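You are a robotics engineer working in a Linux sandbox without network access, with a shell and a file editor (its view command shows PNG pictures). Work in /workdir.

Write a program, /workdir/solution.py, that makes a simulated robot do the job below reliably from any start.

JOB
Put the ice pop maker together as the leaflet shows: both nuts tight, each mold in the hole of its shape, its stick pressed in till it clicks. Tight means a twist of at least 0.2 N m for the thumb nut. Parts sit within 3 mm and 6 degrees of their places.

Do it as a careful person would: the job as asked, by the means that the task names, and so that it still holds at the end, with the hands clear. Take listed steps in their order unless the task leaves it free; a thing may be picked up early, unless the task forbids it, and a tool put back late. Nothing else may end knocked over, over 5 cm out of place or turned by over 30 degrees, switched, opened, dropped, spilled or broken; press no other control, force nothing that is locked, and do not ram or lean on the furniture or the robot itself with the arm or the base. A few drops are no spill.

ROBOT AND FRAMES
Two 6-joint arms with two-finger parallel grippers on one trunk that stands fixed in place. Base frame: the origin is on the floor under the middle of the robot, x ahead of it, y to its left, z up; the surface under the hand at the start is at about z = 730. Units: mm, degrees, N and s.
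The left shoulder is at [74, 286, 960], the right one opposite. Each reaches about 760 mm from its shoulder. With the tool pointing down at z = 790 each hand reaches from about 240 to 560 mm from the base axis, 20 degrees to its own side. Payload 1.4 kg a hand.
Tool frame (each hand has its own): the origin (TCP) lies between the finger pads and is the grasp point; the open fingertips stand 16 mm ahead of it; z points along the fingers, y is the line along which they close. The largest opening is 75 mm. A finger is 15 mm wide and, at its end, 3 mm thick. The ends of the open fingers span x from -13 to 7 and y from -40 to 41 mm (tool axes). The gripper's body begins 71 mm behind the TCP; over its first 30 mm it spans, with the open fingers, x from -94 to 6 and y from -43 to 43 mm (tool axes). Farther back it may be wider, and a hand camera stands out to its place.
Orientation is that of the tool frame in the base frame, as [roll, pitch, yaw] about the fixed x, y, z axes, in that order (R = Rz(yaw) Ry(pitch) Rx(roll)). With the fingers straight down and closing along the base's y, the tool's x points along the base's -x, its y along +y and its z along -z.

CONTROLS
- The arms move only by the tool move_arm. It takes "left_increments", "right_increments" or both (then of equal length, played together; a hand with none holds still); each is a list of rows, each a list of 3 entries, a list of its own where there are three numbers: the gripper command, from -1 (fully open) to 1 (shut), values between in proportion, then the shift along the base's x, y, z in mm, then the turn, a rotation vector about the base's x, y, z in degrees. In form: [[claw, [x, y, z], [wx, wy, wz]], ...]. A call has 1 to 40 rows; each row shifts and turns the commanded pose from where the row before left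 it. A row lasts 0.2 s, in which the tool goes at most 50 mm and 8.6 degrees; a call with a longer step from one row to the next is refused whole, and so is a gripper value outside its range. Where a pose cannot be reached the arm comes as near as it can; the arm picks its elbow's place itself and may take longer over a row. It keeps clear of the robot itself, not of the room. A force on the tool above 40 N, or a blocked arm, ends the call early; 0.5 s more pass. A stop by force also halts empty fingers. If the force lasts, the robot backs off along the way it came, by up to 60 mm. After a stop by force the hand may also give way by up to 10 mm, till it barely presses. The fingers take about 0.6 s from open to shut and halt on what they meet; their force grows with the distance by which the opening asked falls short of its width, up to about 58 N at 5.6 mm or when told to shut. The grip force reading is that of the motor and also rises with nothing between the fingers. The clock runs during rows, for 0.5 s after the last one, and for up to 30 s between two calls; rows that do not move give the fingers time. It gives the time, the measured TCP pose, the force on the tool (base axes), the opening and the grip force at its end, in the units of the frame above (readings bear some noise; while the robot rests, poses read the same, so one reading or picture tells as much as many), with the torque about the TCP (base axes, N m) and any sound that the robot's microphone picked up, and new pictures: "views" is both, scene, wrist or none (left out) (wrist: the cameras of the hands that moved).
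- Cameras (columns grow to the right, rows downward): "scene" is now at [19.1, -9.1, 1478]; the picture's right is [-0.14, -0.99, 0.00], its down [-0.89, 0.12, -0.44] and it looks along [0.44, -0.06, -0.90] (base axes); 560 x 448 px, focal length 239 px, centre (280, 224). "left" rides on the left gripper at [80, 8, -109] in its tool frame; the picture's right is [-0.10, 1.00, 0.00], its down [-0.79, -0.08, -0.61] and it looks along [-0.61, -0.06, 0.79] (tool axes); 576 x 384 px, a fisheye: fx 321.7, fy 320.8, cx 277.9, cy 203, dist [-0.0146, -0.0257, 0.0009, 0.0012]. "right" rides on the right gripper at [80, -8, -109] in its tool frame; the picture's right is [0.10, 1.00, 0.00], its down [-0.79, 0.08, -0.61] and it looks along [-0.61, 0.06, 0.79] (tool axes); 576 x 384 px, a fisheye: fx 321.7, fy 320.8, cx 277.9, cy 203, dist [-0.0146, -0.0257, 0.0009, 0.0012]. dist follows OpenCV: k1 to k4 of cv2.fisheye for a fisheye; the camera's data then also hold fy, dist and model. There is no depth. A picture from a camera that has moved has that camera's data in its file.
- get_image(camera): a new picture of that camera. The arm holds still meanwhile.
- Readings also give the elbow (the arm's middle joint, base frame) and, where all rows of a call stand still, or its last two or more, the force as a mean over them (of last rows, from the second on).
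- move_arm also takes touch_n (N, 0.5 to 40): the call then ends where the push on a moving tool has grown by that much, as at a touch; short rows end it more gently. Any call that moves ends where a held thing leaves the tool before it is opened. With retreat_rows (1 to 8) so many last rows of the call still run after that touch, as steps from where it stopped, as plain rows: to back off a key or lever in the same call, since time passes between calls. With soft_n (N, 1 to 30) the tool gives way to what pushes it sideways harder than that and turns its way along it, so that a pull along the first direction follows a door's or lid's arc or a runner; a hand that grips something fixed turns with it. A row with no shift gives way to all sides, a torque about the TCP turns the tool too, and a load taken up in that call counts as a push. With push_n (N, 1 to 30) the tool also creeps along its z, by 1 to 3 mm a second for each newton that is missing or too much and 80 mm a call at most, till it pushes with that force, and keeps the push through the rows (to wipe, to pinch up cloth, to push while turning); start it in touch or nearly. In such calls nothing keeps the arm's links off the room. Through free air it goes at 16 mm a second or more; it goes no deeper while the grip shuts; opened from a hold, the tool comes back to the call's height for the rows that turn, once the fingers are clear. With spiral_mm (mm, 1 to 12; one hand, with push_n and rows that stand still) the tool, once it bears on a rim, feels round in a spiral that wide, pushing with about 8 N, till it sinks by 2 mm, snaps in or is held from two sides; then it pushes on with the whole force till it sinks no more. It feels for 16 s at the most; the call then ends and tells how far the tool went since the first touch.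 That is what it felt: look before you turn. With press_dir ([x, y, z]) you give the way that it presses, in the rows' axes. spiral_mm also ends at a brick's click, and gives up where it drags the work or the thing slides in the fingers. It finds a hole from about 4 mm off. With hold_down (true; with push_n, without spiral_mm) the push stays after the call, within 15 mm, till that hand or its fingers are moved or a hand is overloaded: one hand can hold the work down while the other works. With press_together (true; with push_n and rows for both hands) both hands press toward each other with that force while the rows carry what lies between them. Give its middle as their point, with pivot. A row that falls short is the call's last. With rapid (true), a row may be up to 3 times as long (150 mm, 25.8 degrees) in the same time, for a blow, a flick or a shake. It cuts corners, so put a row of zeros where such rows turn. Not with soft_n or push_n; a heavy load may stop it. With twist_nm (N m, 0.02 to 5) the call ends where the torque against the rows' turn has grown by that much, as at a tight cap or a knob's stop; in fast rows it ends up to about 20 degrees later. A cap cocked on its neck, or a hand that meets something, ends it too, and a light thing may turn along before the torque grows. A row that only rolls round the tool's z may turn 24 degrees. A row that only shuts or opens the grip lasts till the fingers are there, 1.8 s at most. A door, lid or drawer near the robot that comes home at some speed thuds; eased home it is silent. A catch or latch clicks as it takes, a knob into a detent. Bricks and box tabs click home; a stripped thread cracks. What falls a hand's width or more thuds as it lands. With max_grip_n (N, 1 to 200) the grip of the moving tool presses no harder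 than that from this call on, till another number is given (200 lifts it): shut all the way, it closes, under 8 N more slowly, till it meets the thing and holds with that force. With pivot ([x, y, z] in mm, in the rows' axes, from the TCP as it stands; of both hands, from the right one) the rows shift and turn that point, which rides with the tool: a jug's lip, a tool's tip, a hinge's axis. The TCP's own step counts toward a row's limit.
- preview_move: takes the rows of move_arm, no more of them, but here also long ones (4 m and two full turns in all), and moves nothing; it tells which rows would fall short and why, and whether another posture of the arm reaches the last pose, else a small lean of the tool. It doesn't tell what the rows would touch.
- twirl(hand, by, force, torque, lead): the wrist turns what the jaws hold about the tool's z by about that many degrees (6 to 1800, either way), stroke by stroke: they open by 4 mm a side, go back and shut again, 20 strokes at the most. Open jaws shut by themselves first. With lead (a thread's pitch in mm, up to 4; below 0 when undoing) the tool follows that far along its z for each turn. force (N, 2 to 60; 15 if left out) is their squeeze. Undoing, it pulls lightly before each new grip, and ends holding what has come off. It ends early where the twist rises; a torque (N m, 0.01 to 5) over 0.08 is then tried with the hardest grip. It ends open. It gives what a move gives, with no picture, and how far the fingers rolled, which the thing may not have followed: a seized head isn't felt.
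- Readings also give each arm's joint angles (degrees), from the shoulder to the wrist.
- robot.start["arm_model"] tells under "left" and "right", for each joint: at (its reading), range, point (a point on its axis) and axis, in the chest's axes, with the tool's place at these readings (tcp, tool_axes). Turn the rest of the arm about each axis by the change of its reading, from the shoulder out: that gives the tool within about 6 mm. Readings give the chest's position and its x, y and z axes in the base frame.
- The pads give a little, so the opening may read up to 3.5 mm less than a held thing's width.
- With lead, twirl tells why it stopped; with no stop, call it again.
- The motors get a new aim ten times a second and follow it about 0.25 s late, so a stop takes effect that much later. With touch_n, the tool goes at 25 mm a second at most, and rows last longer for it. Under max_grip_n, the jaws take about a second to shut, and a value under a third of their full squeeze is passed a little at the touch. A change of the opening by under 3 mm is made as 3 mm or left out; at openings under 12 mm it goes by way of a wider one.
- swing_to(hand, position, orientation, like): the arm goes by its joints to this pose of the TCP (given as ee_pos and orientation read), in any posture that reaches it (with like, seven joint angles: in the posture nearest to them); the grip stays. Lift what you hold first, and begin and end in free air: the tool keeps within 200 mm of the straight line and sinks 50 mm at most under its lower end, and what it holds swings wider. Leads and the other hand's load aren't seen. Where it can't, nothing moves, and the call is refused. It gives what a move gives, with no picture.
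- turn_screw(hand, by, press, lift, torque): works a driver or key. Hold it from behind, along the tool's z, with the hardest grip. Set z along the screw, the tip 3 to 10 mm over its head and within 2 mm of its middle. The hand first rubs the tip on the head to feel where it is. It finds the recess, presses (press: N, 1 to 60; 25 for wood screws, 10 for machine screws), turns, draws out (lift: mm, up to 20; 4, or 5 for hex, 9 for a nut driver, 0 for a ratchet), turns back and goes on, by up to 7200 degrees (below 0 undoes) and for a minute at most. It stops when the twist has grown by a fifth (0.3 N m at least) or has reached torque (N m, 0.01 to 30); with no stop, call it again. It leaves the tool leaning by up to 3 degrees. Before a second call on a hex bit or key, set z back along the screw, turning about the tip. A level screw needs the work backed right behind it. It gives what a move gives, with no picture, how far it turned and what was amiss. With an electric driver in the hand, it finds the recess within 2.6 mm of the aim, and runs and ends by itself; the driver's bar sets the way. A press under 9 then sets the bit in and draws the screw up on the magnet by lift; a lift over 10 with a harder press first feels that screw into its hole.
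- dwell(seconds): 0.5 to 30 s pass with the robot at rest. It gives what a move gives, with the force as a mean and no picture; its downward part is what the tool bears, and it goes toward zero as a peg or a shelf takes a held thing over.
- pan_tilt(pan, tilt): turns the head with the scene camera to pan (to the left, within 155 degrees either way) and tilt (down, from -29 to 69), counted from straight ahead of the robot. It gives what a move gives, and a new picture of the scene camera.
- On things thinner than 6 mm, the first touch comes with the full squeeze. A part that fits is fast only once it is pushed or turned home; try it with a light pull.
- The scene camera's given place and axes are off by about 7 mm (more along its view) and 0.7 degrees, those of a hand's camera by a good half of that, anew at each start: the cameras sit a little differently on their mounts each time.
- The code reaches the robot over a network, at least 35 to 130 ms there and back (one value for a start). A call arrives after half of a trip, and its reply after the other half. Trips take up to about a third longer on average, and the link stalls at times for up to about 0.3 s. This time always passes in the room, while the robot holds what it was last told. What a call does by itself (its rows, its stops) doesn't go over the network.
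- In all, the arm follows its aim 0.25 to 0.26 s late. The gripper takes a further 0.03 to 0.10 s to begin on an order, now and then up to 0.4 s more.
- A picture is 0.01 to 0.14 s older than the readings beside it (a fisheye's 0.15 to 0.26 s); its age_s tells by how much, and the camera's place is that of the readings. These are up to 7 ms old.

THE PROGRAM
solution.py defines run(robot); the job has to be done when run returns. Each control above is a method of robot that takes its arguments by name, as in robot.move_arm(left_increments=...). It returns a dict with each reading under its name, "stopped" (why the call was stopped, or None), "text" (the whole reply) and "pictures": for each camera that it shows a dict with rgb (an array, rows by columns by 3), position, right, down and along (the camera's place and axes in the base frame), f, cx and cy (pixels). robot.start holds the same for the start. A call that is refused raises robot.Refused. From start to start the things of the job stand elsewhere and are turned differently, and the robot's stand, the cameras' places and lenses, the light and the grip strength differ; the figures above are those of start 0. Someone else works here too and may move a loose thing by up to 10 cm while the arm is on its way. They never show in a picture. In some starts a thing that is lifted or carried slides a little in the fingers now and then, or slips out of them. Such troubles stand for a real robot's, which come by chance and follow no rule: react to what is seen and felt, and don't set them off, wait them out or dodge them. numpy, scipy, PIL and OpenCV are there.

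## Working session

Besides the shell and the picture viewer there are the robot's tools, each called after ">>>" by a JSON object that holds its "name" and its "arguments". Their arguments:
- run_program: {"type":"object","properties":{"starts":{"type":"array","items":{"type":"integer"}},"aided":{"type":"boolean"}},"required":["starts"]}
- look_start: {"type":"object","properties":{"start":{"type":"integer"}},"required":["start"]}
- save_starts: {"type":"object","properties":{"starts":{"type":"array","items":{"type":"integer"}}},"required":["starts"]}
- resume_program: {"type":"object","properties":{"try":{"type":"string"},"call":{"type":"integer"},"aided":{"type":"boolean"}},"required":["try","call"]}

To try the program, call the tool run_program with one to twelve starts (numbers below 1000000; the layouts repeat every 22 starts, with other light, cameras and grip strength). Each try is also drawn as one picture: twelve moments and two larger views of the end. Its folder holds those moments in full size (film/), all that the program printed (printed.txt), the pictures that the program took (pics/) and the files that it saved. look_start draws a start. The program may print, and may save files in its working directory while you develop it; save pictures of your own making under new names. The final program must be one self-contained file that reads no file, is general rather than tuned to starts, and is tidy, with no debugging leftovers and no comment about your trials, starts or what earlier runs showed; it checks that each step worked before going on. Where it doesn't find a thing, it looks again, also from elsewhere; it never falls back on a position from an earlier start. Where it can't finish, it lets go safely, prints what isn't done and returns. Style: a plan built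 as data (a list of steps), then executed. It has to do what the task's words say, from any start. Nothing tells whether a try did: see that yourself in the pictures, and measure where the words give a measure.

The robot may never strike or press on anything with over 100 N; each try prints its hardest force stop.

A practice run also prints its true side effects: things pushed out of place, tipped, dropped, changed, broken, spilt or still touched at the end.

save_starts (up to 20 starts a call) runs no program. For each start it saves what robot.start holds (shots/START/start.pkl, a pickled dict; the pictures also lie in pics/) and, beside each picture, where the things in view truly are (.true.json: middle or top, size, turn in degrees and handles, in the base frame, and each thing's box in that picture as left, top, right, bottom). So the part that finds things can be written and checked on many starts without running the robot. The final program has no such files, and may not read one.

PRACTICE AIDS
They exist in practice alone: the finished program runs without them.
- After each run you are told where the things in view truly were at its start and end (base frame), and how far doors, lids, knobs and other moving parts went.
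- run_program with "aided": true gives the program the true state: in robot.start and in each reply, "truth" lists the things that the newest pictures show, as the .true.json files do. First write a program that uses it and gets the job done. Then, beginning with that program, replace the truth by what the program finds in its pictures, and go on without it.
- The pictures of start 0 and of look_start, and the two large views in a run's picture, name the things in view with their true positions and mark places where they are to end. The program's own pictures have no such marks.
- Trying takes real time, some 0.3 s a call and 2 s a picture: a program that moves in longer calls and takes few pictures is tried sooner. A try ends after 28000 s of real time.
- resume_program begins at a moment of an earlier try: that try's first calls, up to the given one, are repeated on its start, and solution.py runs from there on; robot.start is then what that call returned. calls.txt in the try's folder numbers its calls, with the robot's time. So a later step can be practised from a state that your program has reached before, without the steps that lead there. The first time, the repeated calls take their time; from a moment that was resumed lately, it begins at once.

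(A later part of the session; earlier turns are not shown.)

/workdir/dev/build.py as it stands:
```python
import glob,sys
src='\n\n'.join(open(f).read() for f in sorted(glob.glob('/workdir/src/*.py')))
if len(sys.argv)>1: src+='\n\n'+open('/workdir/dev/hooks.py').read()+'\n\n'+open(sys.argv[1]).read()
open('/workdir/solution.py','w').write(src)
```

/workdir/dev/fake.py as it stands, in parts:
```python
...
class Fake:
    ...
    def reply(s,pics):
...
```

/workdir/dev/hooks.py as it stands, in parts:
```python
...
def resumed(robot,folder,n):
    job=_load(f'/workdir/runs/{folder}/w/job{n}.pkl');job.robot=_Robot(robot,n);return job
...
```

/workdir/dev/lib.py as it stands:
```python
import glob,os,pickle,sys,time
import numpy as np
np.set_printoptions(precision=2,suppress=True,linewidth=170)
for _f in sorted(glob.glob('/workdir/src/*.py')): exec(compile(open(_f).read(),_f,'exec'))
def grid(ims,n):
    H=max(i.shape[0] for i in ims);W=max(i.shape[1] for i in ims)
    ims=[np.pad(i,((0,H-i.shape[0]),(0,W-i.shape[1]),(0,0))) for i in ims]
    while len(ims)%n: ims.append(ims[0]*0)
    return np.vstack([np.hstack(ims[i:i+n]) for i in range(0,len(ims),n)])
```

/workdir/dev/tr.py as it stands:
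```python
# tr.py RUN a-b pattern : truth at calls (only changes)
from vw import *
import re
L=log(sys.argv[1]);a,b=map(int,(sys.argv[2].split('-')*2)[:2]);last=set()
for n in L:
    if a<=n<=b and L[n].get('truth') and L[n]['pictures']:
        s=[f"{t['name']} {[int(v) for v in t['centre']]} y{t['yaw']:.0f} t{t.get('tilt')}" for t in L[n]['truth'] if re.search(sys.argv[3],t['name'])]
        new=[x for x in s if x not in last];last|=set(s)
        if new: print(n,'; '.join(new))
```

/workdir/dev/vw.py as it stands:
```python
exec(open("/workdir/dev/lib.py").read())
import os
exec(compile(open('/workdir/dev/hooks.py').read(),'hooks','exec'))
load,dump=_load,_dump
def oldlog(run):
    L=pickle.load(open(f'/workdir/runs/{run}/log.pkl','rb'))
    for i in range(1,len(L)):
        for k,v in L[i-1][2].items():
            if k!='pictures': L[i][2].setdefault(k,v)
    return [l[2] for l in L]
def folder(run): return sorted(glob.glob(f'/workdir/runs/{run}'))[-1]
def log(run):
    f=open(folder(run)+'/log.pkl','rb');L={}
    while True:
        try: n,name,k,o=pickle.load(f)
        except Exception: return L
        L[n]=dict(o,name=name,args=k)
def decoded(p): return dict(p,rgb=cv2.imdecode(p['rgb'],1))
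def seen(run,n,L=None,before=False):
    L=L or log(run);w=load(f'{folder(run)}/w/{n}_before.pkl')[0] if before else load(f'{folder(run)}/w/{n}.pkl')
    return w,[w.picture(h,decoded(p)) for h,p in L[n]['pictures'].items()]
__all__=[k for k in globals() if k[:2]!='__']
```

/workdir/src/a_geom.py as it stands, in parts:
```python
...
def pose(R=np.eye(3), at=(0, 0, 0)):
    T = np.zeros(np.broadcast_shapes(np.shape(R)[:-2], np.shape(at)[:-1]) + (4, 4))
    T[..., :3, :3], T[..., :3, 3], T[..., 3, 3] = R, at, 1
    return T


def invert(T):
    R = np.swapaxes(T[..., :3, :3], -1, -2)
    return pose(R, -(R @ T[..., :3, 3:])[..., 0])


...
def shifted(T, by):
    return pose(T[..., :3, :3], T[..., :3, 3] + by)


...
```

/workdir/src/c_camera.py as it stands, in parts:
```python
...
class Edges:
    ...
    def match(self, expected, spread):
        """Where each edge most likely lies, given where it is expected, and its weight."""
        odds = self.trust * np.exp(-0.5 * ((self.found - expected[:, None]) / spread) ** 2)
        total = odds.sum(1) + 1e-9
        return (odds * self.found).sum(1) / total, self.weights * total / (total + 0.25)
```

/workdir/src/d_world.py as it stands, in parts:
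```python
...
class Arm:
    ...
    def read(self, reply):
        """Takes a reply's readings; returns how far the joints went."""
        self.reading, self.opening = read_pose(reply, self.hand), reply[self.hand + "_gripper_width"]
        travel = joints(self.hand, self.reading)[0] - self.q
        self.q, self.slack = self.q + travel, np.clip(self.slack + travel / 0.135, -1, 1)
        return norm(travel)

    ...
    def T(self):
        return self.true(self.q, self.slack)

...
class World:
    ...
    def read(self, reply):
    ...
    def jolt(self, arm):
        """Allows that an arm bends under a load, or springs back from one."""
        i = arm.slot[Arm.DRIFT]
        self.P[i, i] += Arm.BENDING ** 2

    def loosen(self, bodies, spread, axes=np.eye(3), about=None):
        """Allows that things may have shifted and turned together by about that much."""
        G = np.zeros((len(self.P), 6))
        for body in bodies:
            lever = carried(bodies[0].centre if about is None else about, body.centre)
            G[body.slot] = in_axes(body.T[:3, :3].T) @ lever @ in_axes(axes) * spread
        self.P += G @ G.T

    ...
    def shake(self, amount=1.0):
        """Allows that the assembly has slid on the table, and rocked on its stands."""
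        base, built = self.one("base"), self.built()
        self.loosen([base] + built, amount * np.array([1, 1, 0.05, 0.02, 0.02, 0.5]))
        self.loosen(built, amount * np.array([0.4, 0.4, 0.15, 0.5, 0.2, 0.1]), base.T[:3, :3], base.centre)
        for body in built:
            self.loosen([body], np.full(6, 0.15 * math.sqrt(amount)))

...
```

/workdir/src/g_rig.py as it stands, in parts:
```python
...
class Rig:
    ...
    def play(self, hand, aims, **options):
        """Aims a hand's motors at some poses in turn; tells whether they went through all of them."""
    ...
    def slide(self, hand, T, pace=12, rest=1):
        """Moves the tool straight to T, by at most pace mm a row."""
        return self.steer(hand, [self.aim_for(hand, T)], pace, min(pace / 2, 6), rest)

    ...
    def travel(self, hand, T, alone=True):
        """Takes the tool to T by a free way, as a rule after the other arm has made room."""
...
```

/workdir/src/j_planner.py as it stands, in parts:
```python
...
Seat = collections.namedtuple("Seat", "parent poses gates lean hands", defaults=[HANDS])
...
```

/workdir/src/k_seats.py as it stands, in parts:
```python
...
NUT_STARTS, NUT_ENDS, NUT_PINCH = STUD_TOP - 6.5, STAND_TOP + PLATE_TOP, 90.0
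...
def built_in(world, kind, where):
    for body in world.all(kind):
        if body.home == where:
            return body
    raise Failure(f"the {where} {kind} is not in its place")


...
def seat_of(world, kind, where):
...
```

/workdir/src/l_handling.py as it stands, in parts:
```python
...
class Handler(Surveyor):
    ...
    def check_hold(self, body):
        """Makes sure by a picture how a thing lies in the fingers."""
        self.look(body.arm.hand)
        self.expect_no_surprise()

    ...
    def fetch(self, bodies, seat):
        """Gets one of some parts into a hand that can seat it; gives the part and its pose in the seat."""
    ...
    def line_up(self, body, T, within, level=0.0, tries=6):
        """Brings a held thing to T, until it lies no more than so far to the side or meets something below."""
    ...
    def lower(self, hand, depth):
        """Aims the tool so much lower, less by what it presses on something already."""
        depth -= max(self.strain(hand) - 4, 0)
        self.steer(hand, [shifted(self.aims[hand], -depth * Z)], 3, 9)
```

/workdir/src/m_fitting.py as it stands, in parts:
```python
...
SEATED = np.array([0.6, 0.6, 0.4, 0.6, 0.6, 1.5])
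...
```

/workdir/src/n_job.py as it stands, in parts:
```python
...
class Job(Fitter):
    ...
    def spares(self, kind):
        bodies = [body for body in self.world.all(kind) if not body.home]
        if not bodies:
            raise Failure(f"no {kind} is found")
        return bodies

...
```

```bash
cd /workdir/dev && cat > t51.py <<'E'
# replay the estimate of the held part relative to its seat at each call (using the last look's world)
from vw import *
run,a,b,kind,where=sys.argv[1],*map(int,sys.argv[2].split('-')),sys.argv[3],sys.argv[4]
L=log(run);w=None
for n in range(a,b+1):
    f=f'{folder(run)}/w/{n}.pkl'
    if os.path.exists(f): w=load(f);tag='P'
    elif w: w.read(L[n]);tag=' '
    else: continue
    body=[x for x in w.bodies if x.arm]
    if not body: continue
    body=body[0];h=body.arm.hand;seat=seat_of(w,kind,where) if kind!='nut' else Seat(built_in(w,'stand',where),pose(at=NUT_STARTS*Z)[None],0,0)
    off=body.T[:3,3]-(seat.parent.T@seat.poses[0])[:3,3];rows=L[n]['args'].get(h+'_increments',[])
    print(n,tag,len(rows),np.sum([r[1] for r in rows],0).round(1),'->',off.round(1),'z',body.T[:3,2].round(2)[:2],'F',L[n][h+'_wrist_force'])
E
python3 t51.py 021_start21 133-158 nut right; python3 t51.py 021_start15 274-300 nut right;  python3 tr.py 021_start21 120-160 "nut|stand"; python3 tr.py 021_start15 270-360 "nut|stand"
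```

```text
133 P 1 [0. 0. 0.] -> [ 4.4 -2.7 20.3] z [ 0.   -0.01] F [1.6, -0.2, -0.3]
134   4 [ -3.    2.3 -12.9] -> [-0.8  1.4  8.2] z [0.01 0.  ] F [0.9, 0.4, -0.3]
135   2 [ 2.1 -4.2  2.5] -> [-0.1 -0.7  8.6] z [0.01 0.  ] F [0.1, -0.4, 0.5]
136   2 [-0.1  2.2  1.4] -> [ 0.4 -0.4  9.9] z [0.01 0.  ] F [-1.0, 0.1, -1.2]
137   5 [  0.   0. -10.] -> [ 2.3 -0.   5.5] z [0. 0.] F [0.0, 0.7, 2.5]
138   14 [0. 0. 0.] -> [ 2.3 -1.8  5.8] z [-0.01  0.01] F [-1.7, -1.1, 1.2]
139   5 [ 0.  0. 11.] -> [-0.1 -2.4  9.1] z [0.01 0.01] F [-0.3, -0.6, -0.1]
140   3 [0.5 3.7 7.7] -> [ 0.8  1.8 15.9] z [ 0.01 -0.01] F [0.6, -0.7, 0.4]
141   2 [-0.4 -2.3 -0.7] -> [ 1.   1.3 16.5] z [ 0.   -0.01] F [0.2, -0.7, 0.0]
142 P 1 [0. 0. 0.] -> [ 0.8  1.3 16.2] z [ 0.01 -0.01] F [0.5, -0.3, 0.2]
143   3 [-0.  -1.4 -9.4] -> [ 1.5 -0.1 10.6] z [-0. -0.] F [0.2, 0.2, -0.3]
144   2 [-1.6  0.8 -1.5] -> [-0.8 -0.5  7.3] z [0.01 0.01] F [-0.6, -0.4, -0.9]
145   2 [ 1.5 -0.2  3.2] -> [0.3 0.1 8.3] z [0.01 0.  ] F [1.0, 1.2, -0.1]
146   5 [  0.   0. -10.] -> [2.  0.7 5.5] z [-0.  0.] F [-0.5, 0.0, 2.6]
147   14 [0. 0. 0.] -> [2.4 0.1 5.4] z [-0.  0.] F [-0.6, -0.7, 2.4]
148   5 [ 0.   0.  10.6] -> [ 1.4 -0.5  8.9] z [0.01 0.01] F [-0.3, 0.2, -0.9]
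149   3 [-0.9  1.8  7.7] -> [ 0.7  0.7 15.9] z [ 0. -0.] F [0.4, -0.3, 0.0]
150 P 1 [0. 0. 0.] -> [ 0.1  0.4 15.7] z [0. 0.] F [0.0, -0.3, -1.0]
151   3 [  0.8  -3.  -10.5] -> [ 1.2  0.8 11.2] z [ 0.   -0.01] F [0.1, 1.1, -0.2]
152   2 [-0.3 -1.4 -2.1] -> [ 0.2 -0.3  6.9] z [0.01 0.  ] F [1.4, 0.4, 0.4]
153   2 [0.6 0.4 4.4] -> [-0.5 -0.5  7.9] z [0.01 0.  ] F [-0.4, -0.6, -0.7]
154   2 [1.9 0.5 1.6] -> [ 2.3 -1.2  9.9] z [-0.    0.01] F [0.2, 0.4, -0.6]
155   2 [-2.6  1.6 -0.6] -> [ 0.5 -0.5  9.8] z [0.01 0.  ] F [-0.6, -0.2, -1.4]
156   5 [  0.   0. -10.] -> [ 1.  -0.3  5.5] z [-0. -0.] F [-0.5, -0.3, 1.7]
157   14 [0. 0. 0.] -> [-0.6 -0.9  0.8] z [0. 0.] F [-1.8, 0.0, -0.9]
158   29 [2.5 0.2 4.8] -> [ 1.8  2.9 -0.7] z [ 0.02 -0.01] F [0.6, -0.2, 0.4]
274 P 1 [0. 0. 0.] -> [-0.3 -2.4 17.3] z [-0.02 -0.01] F [1.1, -0.4, -0.7]
275   3 [  0.6   2.5 -10. ] -> [-1.4 -0.2  8.7] z [0. 0.] F [-1.4, 1.6, 0.3]
276   2 [ 1.  -1.   0.2] -> [-0.3  0.1  8.7] z [-0.  0.] F [-0.7, -0.4, -0.9]
277   5 [  0.   0. -10.] -> [ 2.  -0.7  6.3] z [-0.01  0.01] F [0.5, 0.6, 4.6]
278   14 [0. 0. 0.] -> [ 3.1 -2.2  6.1] z [-0.02  0.01] F [-1.0, 0.3, 4.0]
279   5 [ 0.  0. 12.] -> [ 0.3 -2.4  8.4] z [-0.01  0.02] F [-0.8, 0.2, -0.2]
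280   3 [-3.   1.1  7.1] -> [-1.9  1.6 13.4] z [ 0.01 -0.01] F [-0.7, -0.3, -0.8]
281   2 [ 4.4 -1.9  3.2] -> [ 0.2  0.3 15.7] z [-0. -0.] F [-0.3, 0.2, -1.6]
282 P 1 [0. 0. 0.] -> [ 0.1  0.  16.1] z [-0.   -0.02] F [-0.5, 0.3, -0.5]
283   4 [ -3.6   2.  -12.6] -> [ 0.3 -1.5 10.4] z [-0.01 -0.  ] F [-0.6, 0.7, -0.5]
284   2 [-1.4  1.2 -1.6] -> [-1.  -0.8  8.1] z [-0.01  0.  ] F [0.1, 0.4, 1.3]
285   2 [-1.3  1.   0.1] -> [-2.5 -0.8  7.5] z [0. 0.] F [-1.1, -0.8, -0.7]
286   2 [4.5 0.9 3.4] -> [-0.7 -0.1  8.4] z [0. 0.] F [0.8, -0.1, -0.8]
287   2 [ 0.8 -0.6  1.6] -> [0.7 0.5 9.8] z [-0.01 -0.  ] F [0.0, 0.0, 0.6]
288   2 [-2.  -1.7 -1. ] -> [0.5 0.3 9.8] z [-0.01 -0.  ] F [-1.2, -1.2, -0.2]
289   5 [  0.   0. -10.] -> [-0.2 -0.   7.2] z [-0.01 -0.  ] F [-0.1, 0.7, 2.1]
290   14 [0. 0. 0.] -> [ 1.4 -1.4  6.8] z [-0.02  0.01] F [-0.3, -0.5, 2.9]
291   5 [ 0.   0.  10.1] -> [ 0.8 -1.5 10.3] z [-0.01  0.01] F [-1.5, -0.3, 0.3]
292   3 [-2.   1.6  5.5] -> [-2.3  0.2 12.3] z [ 0. -0.] F [-0.4, -0.3, -1.1]
293   2 [ 1.  -1.2  2.8] -> [-2.1  0.1 14.6] z [ 0. -0.] F [-0.1, -0.6, -1.0]
294   2 [ 3.5 -0.3  0.7] -> [ 0.9  0.1 17.2] z [-0.01 -0.  ] F [0.1, 1.1, -0.5]
295 P 1 [0. 0. 0.] -> [ 1.2  0.8 17.3] z [-0.02 -0.01] F [1.2, -0.7, 0.0]
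296   3 [ -1.6  -3.3 -11.4] -> [ 1.7 -0.3 10.7] z [-0.02  0.  ] F [0.9, 0.3, -0.5]
297   2 [-2.9 -0.1 -2. ] -> [-0.4 -0.6  7.6] z [0. 0.] F [-1.0, -0.3, 0.6]
298   5 [  0.   0. -10.] -> [-0.8 -1.4  6.8] z [0.   0.01] F [0.1, 1.2, 4.7]
299   14 [0. 0. 0.] -> [-0.6 -4.1  6.7] z [-0.    0.01] F [-2.5, 0.6, 4.2]
300   6 [ 0.   0.  13.9] -> [-2.9 -4.4  9.1] z [0.01 0.01] F [0.6, 0.0, -0.5]
122 end stand [393, 6, 794] y-87 t0; end stand [407, -229, 794] y-87 t0; thumb nut [222, -304, 743] y-99 t87; thumb nut [276, -500, 747] y83 t0
131 thumb nut [278, -502, 773] y82 t0
133 thumb nut [411, -231, 862] y-63 t1
142 end stand [393, 7, 794] y-87 t0; thumb nut [408, -227, 858] y-63 t0
150 thumb nut [407, -228, 858] y-63 t0
272 end stand [422, -44, 794] y-87 t0; end stand [436, -280, 794] y-87 t0; thumb nut [231, -571, 739] y-3 t0; thumb nut [299, -582, 775] y-96 t0
274 thumb nut [435, -282, 858] y84 t5
282 end stand [422, -43, 794] y-87 t1; end stand [436, -279, 794] y-87 t0; thumb nut [436, -279, 856] y84 t4
295 end stand [436, -280, 794] y-87 t1; thumb nut [437, -278, 857] y84 t3
304 thumb nut [434, -278, 854] y84 t3
317 thumb nut [436, -278, 856] y84 t3
324 thumb nut [436, -279, 855] y84 t4
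332 end stand [422, -43, 794] y-87 t0; thumb nut [188, -496, 1046] y-83 t15
338 thumb nut [187, -496, 1046] y-83 t15
345 thumb nut [292, -593, 925] y-80 t30
347 thumb nut [262, -113, 902] y-57 t38
349 thumb nut [409, -578, 928] y-155 t27
351 thumb nut [298, -205, 907] y-16 t3
353 thumb nut [401, -450, 943] y-24 t28
355 thumb nut [434, -283, 858] y84 t1
```

```bash
cd /workdir && cat > dev/x21.py <<'E'
@guarded
def run(robot):
    nut=len([1 for t in robot.start.get('truth') or [] if t['name']=='mold plate' and t['centre'][2]>800])
    job=resumed(robot,*(('021_start21',119) if nut else ('021_start15',38)));w=job.world
    kind,where=('nut','right') if nut else ('stand','left')
    seat=seat_of(w,kind,where)
    body,T=job.fetch(job.spares(kind),seat);hand=body.arm.hand;arm=body.arm;gate=seat.gates[0][0]
    over=lambda h: shifted(seat.parent.T@T,h*Z)
    off=lambda:(body.T[:3,3]-over(0)[:3,3]).round(1)
    job.travel(hand,over(gate+14)@invert(body.grip))
    for k,astray in enumerate([(0,0),(0,0),(2,0),(0,2),(-2,0),(0,-2),(2.5,2.5),(-2.5,-2.5),(0,0)]):
        job.line_up(body,over(gate+10),2);job.check_hold(body)
        a=np.r_[astray,0]
        job.line_up(body,shifted(over(gate+3),a),0.7);o1=off()
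        job.slide(hand,shifted(over(gate-4),a)@invert(body.grip),pace=2.5)
        print(k,astray,'lined',o1,'down',off(),job.reply[hand+'_wrist_force'],'tilt',body.T[:2,2].round(2))
        if off()[2]>gate-2.5:
            t=job.reply['time']
            job.play(hand,[job.aims[hand]]*2,push_n=6,spiral_mm=4,press_dir=[0,0,-1])
            print('   spiral',round(job.reply['time']-t,1),off(),job.reply[hand+'_wrist_force'],[l for l in job.reply['text'].split('\n') if not re.match('(left|right)_|chest|head|time|truth',l)][:3])
            job.aims[hand]=arm.reading
            job.play(hand,[shifted(arm.reading,-k*Z) for k in (3,6,9,12)],touch_n=0.5)
            print('   sync',off(),job.reply[hand+'_wrist_force'])
            w.jolt(arm);w.shake();w.loosen([seat.parent],SEATED)
        job.lower(hand,-10)
import re
E
python3 dev/build.py dev/x21.py
```

```text
(no output)
```

>>> {"name": "resume_program", "arguments": {"try": "021_start21", "call": 119, "aided": true}}

```text
start 21: the program ran to its end; ended at 395 s after 91 calls; force stops 0; side effects: pop nut is still touched; picture: runs/024_start21/film.png
truly, at the start (base frame, mm): freezer base middle [440.0, -115.0, 747.0], turned -90.0 degrees; end stand middle [379.0, -502.0, 782.0], turned -91.0 degrees; end stand middle [474.0, -504.0, 782.0], turned -91.0 degrees; mold plate middle [390.0, 260.0, 761.0], turned 0.0 degrees; round mold middle [300.0, 150.0, 782.0], turned 0.0 degrees; round mold middle [328.0, 68.0, 782.0], turned -13.0 degrees; square mold middle [390.0, 150.0, 782.0], turned 0.0 degrees; square mold middle [390.0, 88.0, 782.0], turned 0.0 degrees; flat mold middle [480.0, 150.0, 782.0], turned 0.0 degrees; flat mold middle [480.0, 88.0, 782.0], turned 0.0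 degrees; thumb nut middle [222.0, -304.0, 743.0], turned -99.0 degrees; thumb nut middle [276.0, -500.0, 747.0], turned 83.0 degrees; round pop stick middle [381.0, -332.0, 800.0], turned -91.0 degrees; round pop stick middle [244.0, -427.0, 762.0], turned 145.0 degrees; square pop stick middle [455.0, -409.0, 800.0], turned -91.0 degrees; square pop stick middle [306.0, -331.0, 800.0], turned -91.0 degrees
truly, at the end (base frame, mm): freezer base middle [399.0, -111.0, 747.0], turned -87.0 degrees; end stand middle [393.0, 0.0, 799.0], turned -87.0 degrees; end stand middle [396.0, -243.0, 867.0], turned -88.0 degrees; mold plate middle [400.0, -119.0, 874.0], turned 92.0 degrees; round mold middle [300.0, 150.0, 782.0], turned 0.0 degrees; round mold middle [328.0, 68.0, 782.0], turned -13.0 degrees; square mold middle [390.0, 150.0, 782.0], turned 0.0 degrees; square mold middle [390.0, 88.0, 782.0], turned 0.0 degrees; flat mold middle [480.0, 150.0, 782.0], turned 0.0 degrees; flat mold middle [480.0, 88.0, 782.0], turned 0.0 degrees; thumb nut middle [222.0, -304.0, 743.0], turned -99.0 degrees; thumb nut middle [404.0, -232.0, 912.0], turned 116.0 degrees; round pop stick middle [381.0, -332.0, 800.0], turned -91.0 degrees; round pop stick middle [244.0, -427.0, 762.0], turned 145.0 degrees; square pop stick middle [455.0, -409.0, 800.0], turned -91.0 degrees; square pop stick middle [306.0, -331.0, 800.0], turned -91.0 degrees
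```

>>> {"name": "resume_program", "arguments": {"try": "021_start15", "call": 38, "aided": true}}

```text
start 15: the program ran to its end; ended at 239 s after 93 calls; force stops 0; side effects: pop stand is still touched; picture: runs/025_start15/film.png
truly, at the start (base frame, mm): freezer base middle [440.0, -165.0, 747.0], turned -90.0 degrees; end stand middle [390.0, -550.0, 782.0], turned -90.0 degrees; end stand middle [485.0, -550.0, 782.0], turned -90.0 degrees; mold plate middle [390.0, 210.0, 761.0], turned 0.0 degrees; round mold middle [300.0, 100.0, 782.0], turned 0.0 degrees; round mold middle [300.0, 38.0, 782.0], turned 0.0 degrees; square mold middle [390.0, 100.0, 782.0], turned 0.0 degrees; square mold middle [390.0, 38.0, 782.0], turned 0.0 degrees; flat mold middle [480.0, 100.0, 782.0], turned 0.0 degrees; flat mold middle [480.0, 38.0, 782.0], turned 0.0 degrees; thumb nut middle [231.0, -571.0, 739.0], turned -3.0 degrees; thumb nut middle [300.0, -582.0, 747.0], turned -97.0 degrees; round pop stick middle [390.0, -380.0, 800.0], turned -90.0 degrees; round pop stick middle [273.0, -447.0, 799.0], turned -84.0 degrees; square pop stick middle [465.0, -455.0, 800.0], turned -90.0 degrees; square pop stick middle [315.0, -380.0, 800.0], turned -90.0 degrees
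truly, at the end (base frame, mm): freezer base middle [429.0, -162.0, 747.0], turned -87.0 degrees; end stand middle [416.0, -44.0, 814.0], turned -86.0 degrees; end stand middle [485.0, -550.0, 782.0], turned -90.0 degrees; mold plate middle [390.0, 210.0, 761.0], turned 0.0 degrees; round mold middle [300.0, 100.0, 782.0], turned 0.0 degrees; round mold middle [300.0, 38.0, 782.0], turned 0.0 degrees; square mold middle [390.0, 100.0, 782.0], turned 0.0 degrees; square mold middle [390.0, 38.0, 782.0], turned 0.0 degrees; flat mold middle [480.0, 100.0, 782.0], turned 0.0 degrees; flat mold middle [480.0, 38.0, 782.0], turned 0.0 degrees; thumb nut middle [231.0, -571.0, 739.0], turned -3.0 degrees; thumb nut middle [300.0, -582.0, 747.0], turned -97.0 degrees; round pop stick middle [390.0, -380.0, 800.0], turned -90.0 degrees; round pop stick middle [273.0, -447.0, 799.0], turned -84.0 degrees; square pop stick middle [465.0, -455.0, 800.0], turned -90.0 degrees; square pop stick middle [315.0, -380.0, 800.0], turned -90.0 degrees
```

```bash
cd /workdir/dev && cut -c1-330 ../runs/024_start21/out.txt ../runs/025_start15/out.txt | grep -v "stopped:"; python3 err.py 024_start21; python3 err.py 025_start15
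```

```text
  [119] pinch nut at [ 277. -504.  747.] right w25 z11 t3 c0.7 exit [ 0.  0. 25.]
  [129] pinch -> opening 25.8
  [132] take -> sup 0.60/34 off plan [ 0.   0.4  1.2 -0.4 -3.3  0. ]
0 (0, 0) lined [0.3 0.2 8.6] down [0.1 0.9 0.4] [1.1, 0.2, 1.5] tilt [0.01 0.  ]
1 (0, 0) lined [0.2 0.2 9.3] down [ 1.3 -0.   1.4] [0.7, 0.4, 0.8] tilt [0.03 0.06]
2 (2, 0) lined [ 2.2 -0.2  9.3] down [2.6 0.7 2.7] [-0.4, -0.2, -0.8] tilt [0.05 0.12]
3 (0, 2) lined [-0.1  1.7 10.2] down [0.4 2.7 1.2] [-0.4, -0.2, -0.6] tilt [0.06 0.16]
4 (-2, 0) lined [-2.   0.5  8.7] down [-1.2 -0.8  2.5] [-0.4, 1.7, -1.1] tilt [0.07 0.2 ]
5 (0, -2) lined [ 0.4 -1.2  8.6] down [ 0.6 -1.6  4. ] [-0.1, 2.2, -0.5] tilt [0.09 0.23]
6 (2.5, 2.5) lined [2.5 1.9 8.7] down [2.9 1.8 1.8] [-0.4, 1.4, -0.7] tilt [0.12 0.26]
  [184] right hand out of reach, approached as far as the arm can row 1 (row 1: joint 4 at its end (1 is at the shoulder); short by 7.0 mm and 1.0 degrees)
  [186] right hand out of reach, approached as far as the arm can row 1 (row 1: joint 4 at its end (1 is at the shoulder); short by 4.0 mm and 2.0 degrees)
7 (-2.5, -2.5) lined [-11.7  -4.2   5.2] down [-14.6  -6.    2.4] [1.7, 2.8, -2.1] tilt [0.15 0.26]
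  [198] right hand out of reach, approached as far as the arm can row 4 (row 4: joint 4 at its end (1 is at the shoulder); short by 5.0 mm and 0.0 degrees)
  [199] right hand out of reach, approached as far as the arm can row 2 (row 2: joint 4 at its end (1 is at the shoulder); short by 7.0 mm and 0.0 degrees)
  [200] right hand out of reach, approached as far as the arm can row 2 (row 2: joint 4 at its end (1 is at the shoulder); short by 6.0 mm and 0.0 degrees)
  [201] right hand out of reach, approached as far as the arm can row 2 (row 2: joint 4 at its end (1 is at the shoulder); short by 7.0 mm and 0.0 degrees)
  [202] right hand out of reach, approached as far as the arm can row 2 (row 2: joint 4 at its end (1 is at the shoulder); short by 6.0 mm and 0.0 degrees)
  [203] right hand out of reach, approached as far as the arm can row 1 (row 1: joint 4 at its end (1 is at the shoulder); short by 4.0 mm and 0.0 degrees)
  [204] right hand out of reach, approached as far as the arm can row 1 (row 1: joint 4 at its end (1 is at the shoulder); short by 4.0 mm and 0.0 degrees)
8 (0, 0) lined [-0.3 -0.1  9.5] down [-1.  -0.5  2.6] [4.6, 2.3, -1.4] tilt [0.14 0.23]
  [38] pinch stand at [ 392. -540.  780.] right w12 z56 t15 c0.0 exit [ 0.  0. 25.]
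  [44] pinch -> opening 11.0
  [47] take -> sup 0.85/72 off plan [-0.4  0.1 -0.8 -0.7 -0.2 -0.4]
0 (0, 0) lined [ 0.2  0.1 17.8] down [ 0.2  0.2 11.4] [0.0, -0.9, -0.2] tilt [ 0.01 -0.  ]
1 (0, 0) lined [-0.3 -0.  18.5] down [-0.4 -0.1 11.4] [-1.1, 0.6, 0.1] tilt [0. 0.]
2 (2, 0) lined [ 2.3 -0.3 18.9] down [1.4 0.1 9.7] [-0.2, -0.3, 0.8] tilt [ 0. -0.]
3 (0, 2) lined [-0.1  1.8 19.2] down [ 0.3  2.  10.8] [0.7, -0.1, 0.2] tilt [ 0.   -0.01]
4 (-2, 0) lined [-1.4 -0.6 18.1] down [-2.4  0.7  9.6] [-0.6, -0.1, 2.1] tilt [ 0.01 -0.  ]
5 (0, -2) lined [ 0.2 -1.5 17.7] down [-0.9 -3.  10. ] [1.3, -0.3, -0.7] tilt [ 0. -0.]
6 (2.5, 2.5) lined [ 1.8  2.3 18.4] down [3.4 2.6 9.2] [0.8, 0.5, 0.9] tilt [ 0.01 -0.  ]
7 (-2.5, -2.5) lined [-2.2 -2.  18. ] down [-3.5 -2.2  9.8] [0.6, 0.0, -0.4] tilt [ 0.   -0.01]
8 (0, 0) lined [-0.4 -0.1 18.4] down [ 0.8  1.3 12.5] [-0.5, 0.1, -0.2] tilt [ 0. -0.]
138 nut [-0.5  2.2  0.7] tilt 0.6 1 sup 0.65/31 sd [0.3 0.5 0.8]
143 nut [-1.1  6.2 -0.4] tilt 0.4 1 sup 0.66/33 sd [0.3 0.4 0.8]
149 nut [-1.6 11.4 -1. ] tilt 3.6 5 sup 0.69/33 sd [0.3 0.4 0.8]
154 nut [-0.8 14.6 -0.9] tilt 7.8 8 sup 0.69/33 sd [0.3 0.4 0.8]
160 nut [-1.8 18.3 -1.7] tilt 8.9 10 sup 0.71/32 sd [0.3 0.4 0.8]
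170 nut [-2.2 21.  -1.5] tilt 11.0 13 sup 0.68/33 sd [0.3 0.4 0.8]
205 nut [-3.9 20.1 -2.5] tilt 16.0 17 sup 0.69/31 sd [0.3 0.4 0.8]
51 stand [ 2.4 -0.4 -3. ] tilt 0.5 1 sup 0.83/71 sd [0.2 0.4 0.4]
60 stand [ 2.1 -0.4 -2.8] tilt 0.7 1 sup 0.82/71 sd [0.2 0.4 0.4]
68 stand [ 3.6  0.2 -4.4] tilt 1.2 1 sup 0.83/71 sd [0.2 0.4 0.4]
76 stand [ 3.5  0.5 -5. ] tilt 0.3 0 sup 0.81/71 sd [0.2 0.4 0.4]
85 stand [ 3.5 -0.3 -5.4] tilt 0.6 1 sup 0.81/71 sd [0.2 0.4 0.4]
96 stand [ 3.9  0.1 -5.4] tilt 0.3 0 sup 0.82/71 sd [0.2 0.4 0.4]
107 stand [ 4.2 -0.6 -5.4] tilt 0.1 0 sup 0.83/71 sd [0.2 0.4 0.4]
119 stand [ 3.9 -0.4 -5. ] tilt 0.3 0 sup 0.83/71 sd [0.2 0.4 0.4]
125 stand [ 3.7 -0.  -5.4] tilt 0.4 0 sup 0.79/74 sd [0.2 0.4 0.4]
```

```bash
cd /workdir; wc -l src/*.py
```

```text
   154 src/a_geom.py
   147 src/b_shapes.py
   101 src/b_things.py
   174 src/c_camera.py
   430 src/d_world.py
   184 src/e_find.py
   121 src/f_space.py
   199 src/g_rig.py
   156 src/h_survey.py
   100 src/i_grasps.py
   243 src/j_planner.py
    85 src/k_seats.py
   178 src/l_handling.py
   190 src/m_fitting.py
   194 src/n_job.py
     8 src/o_run.py
  2664 total
```

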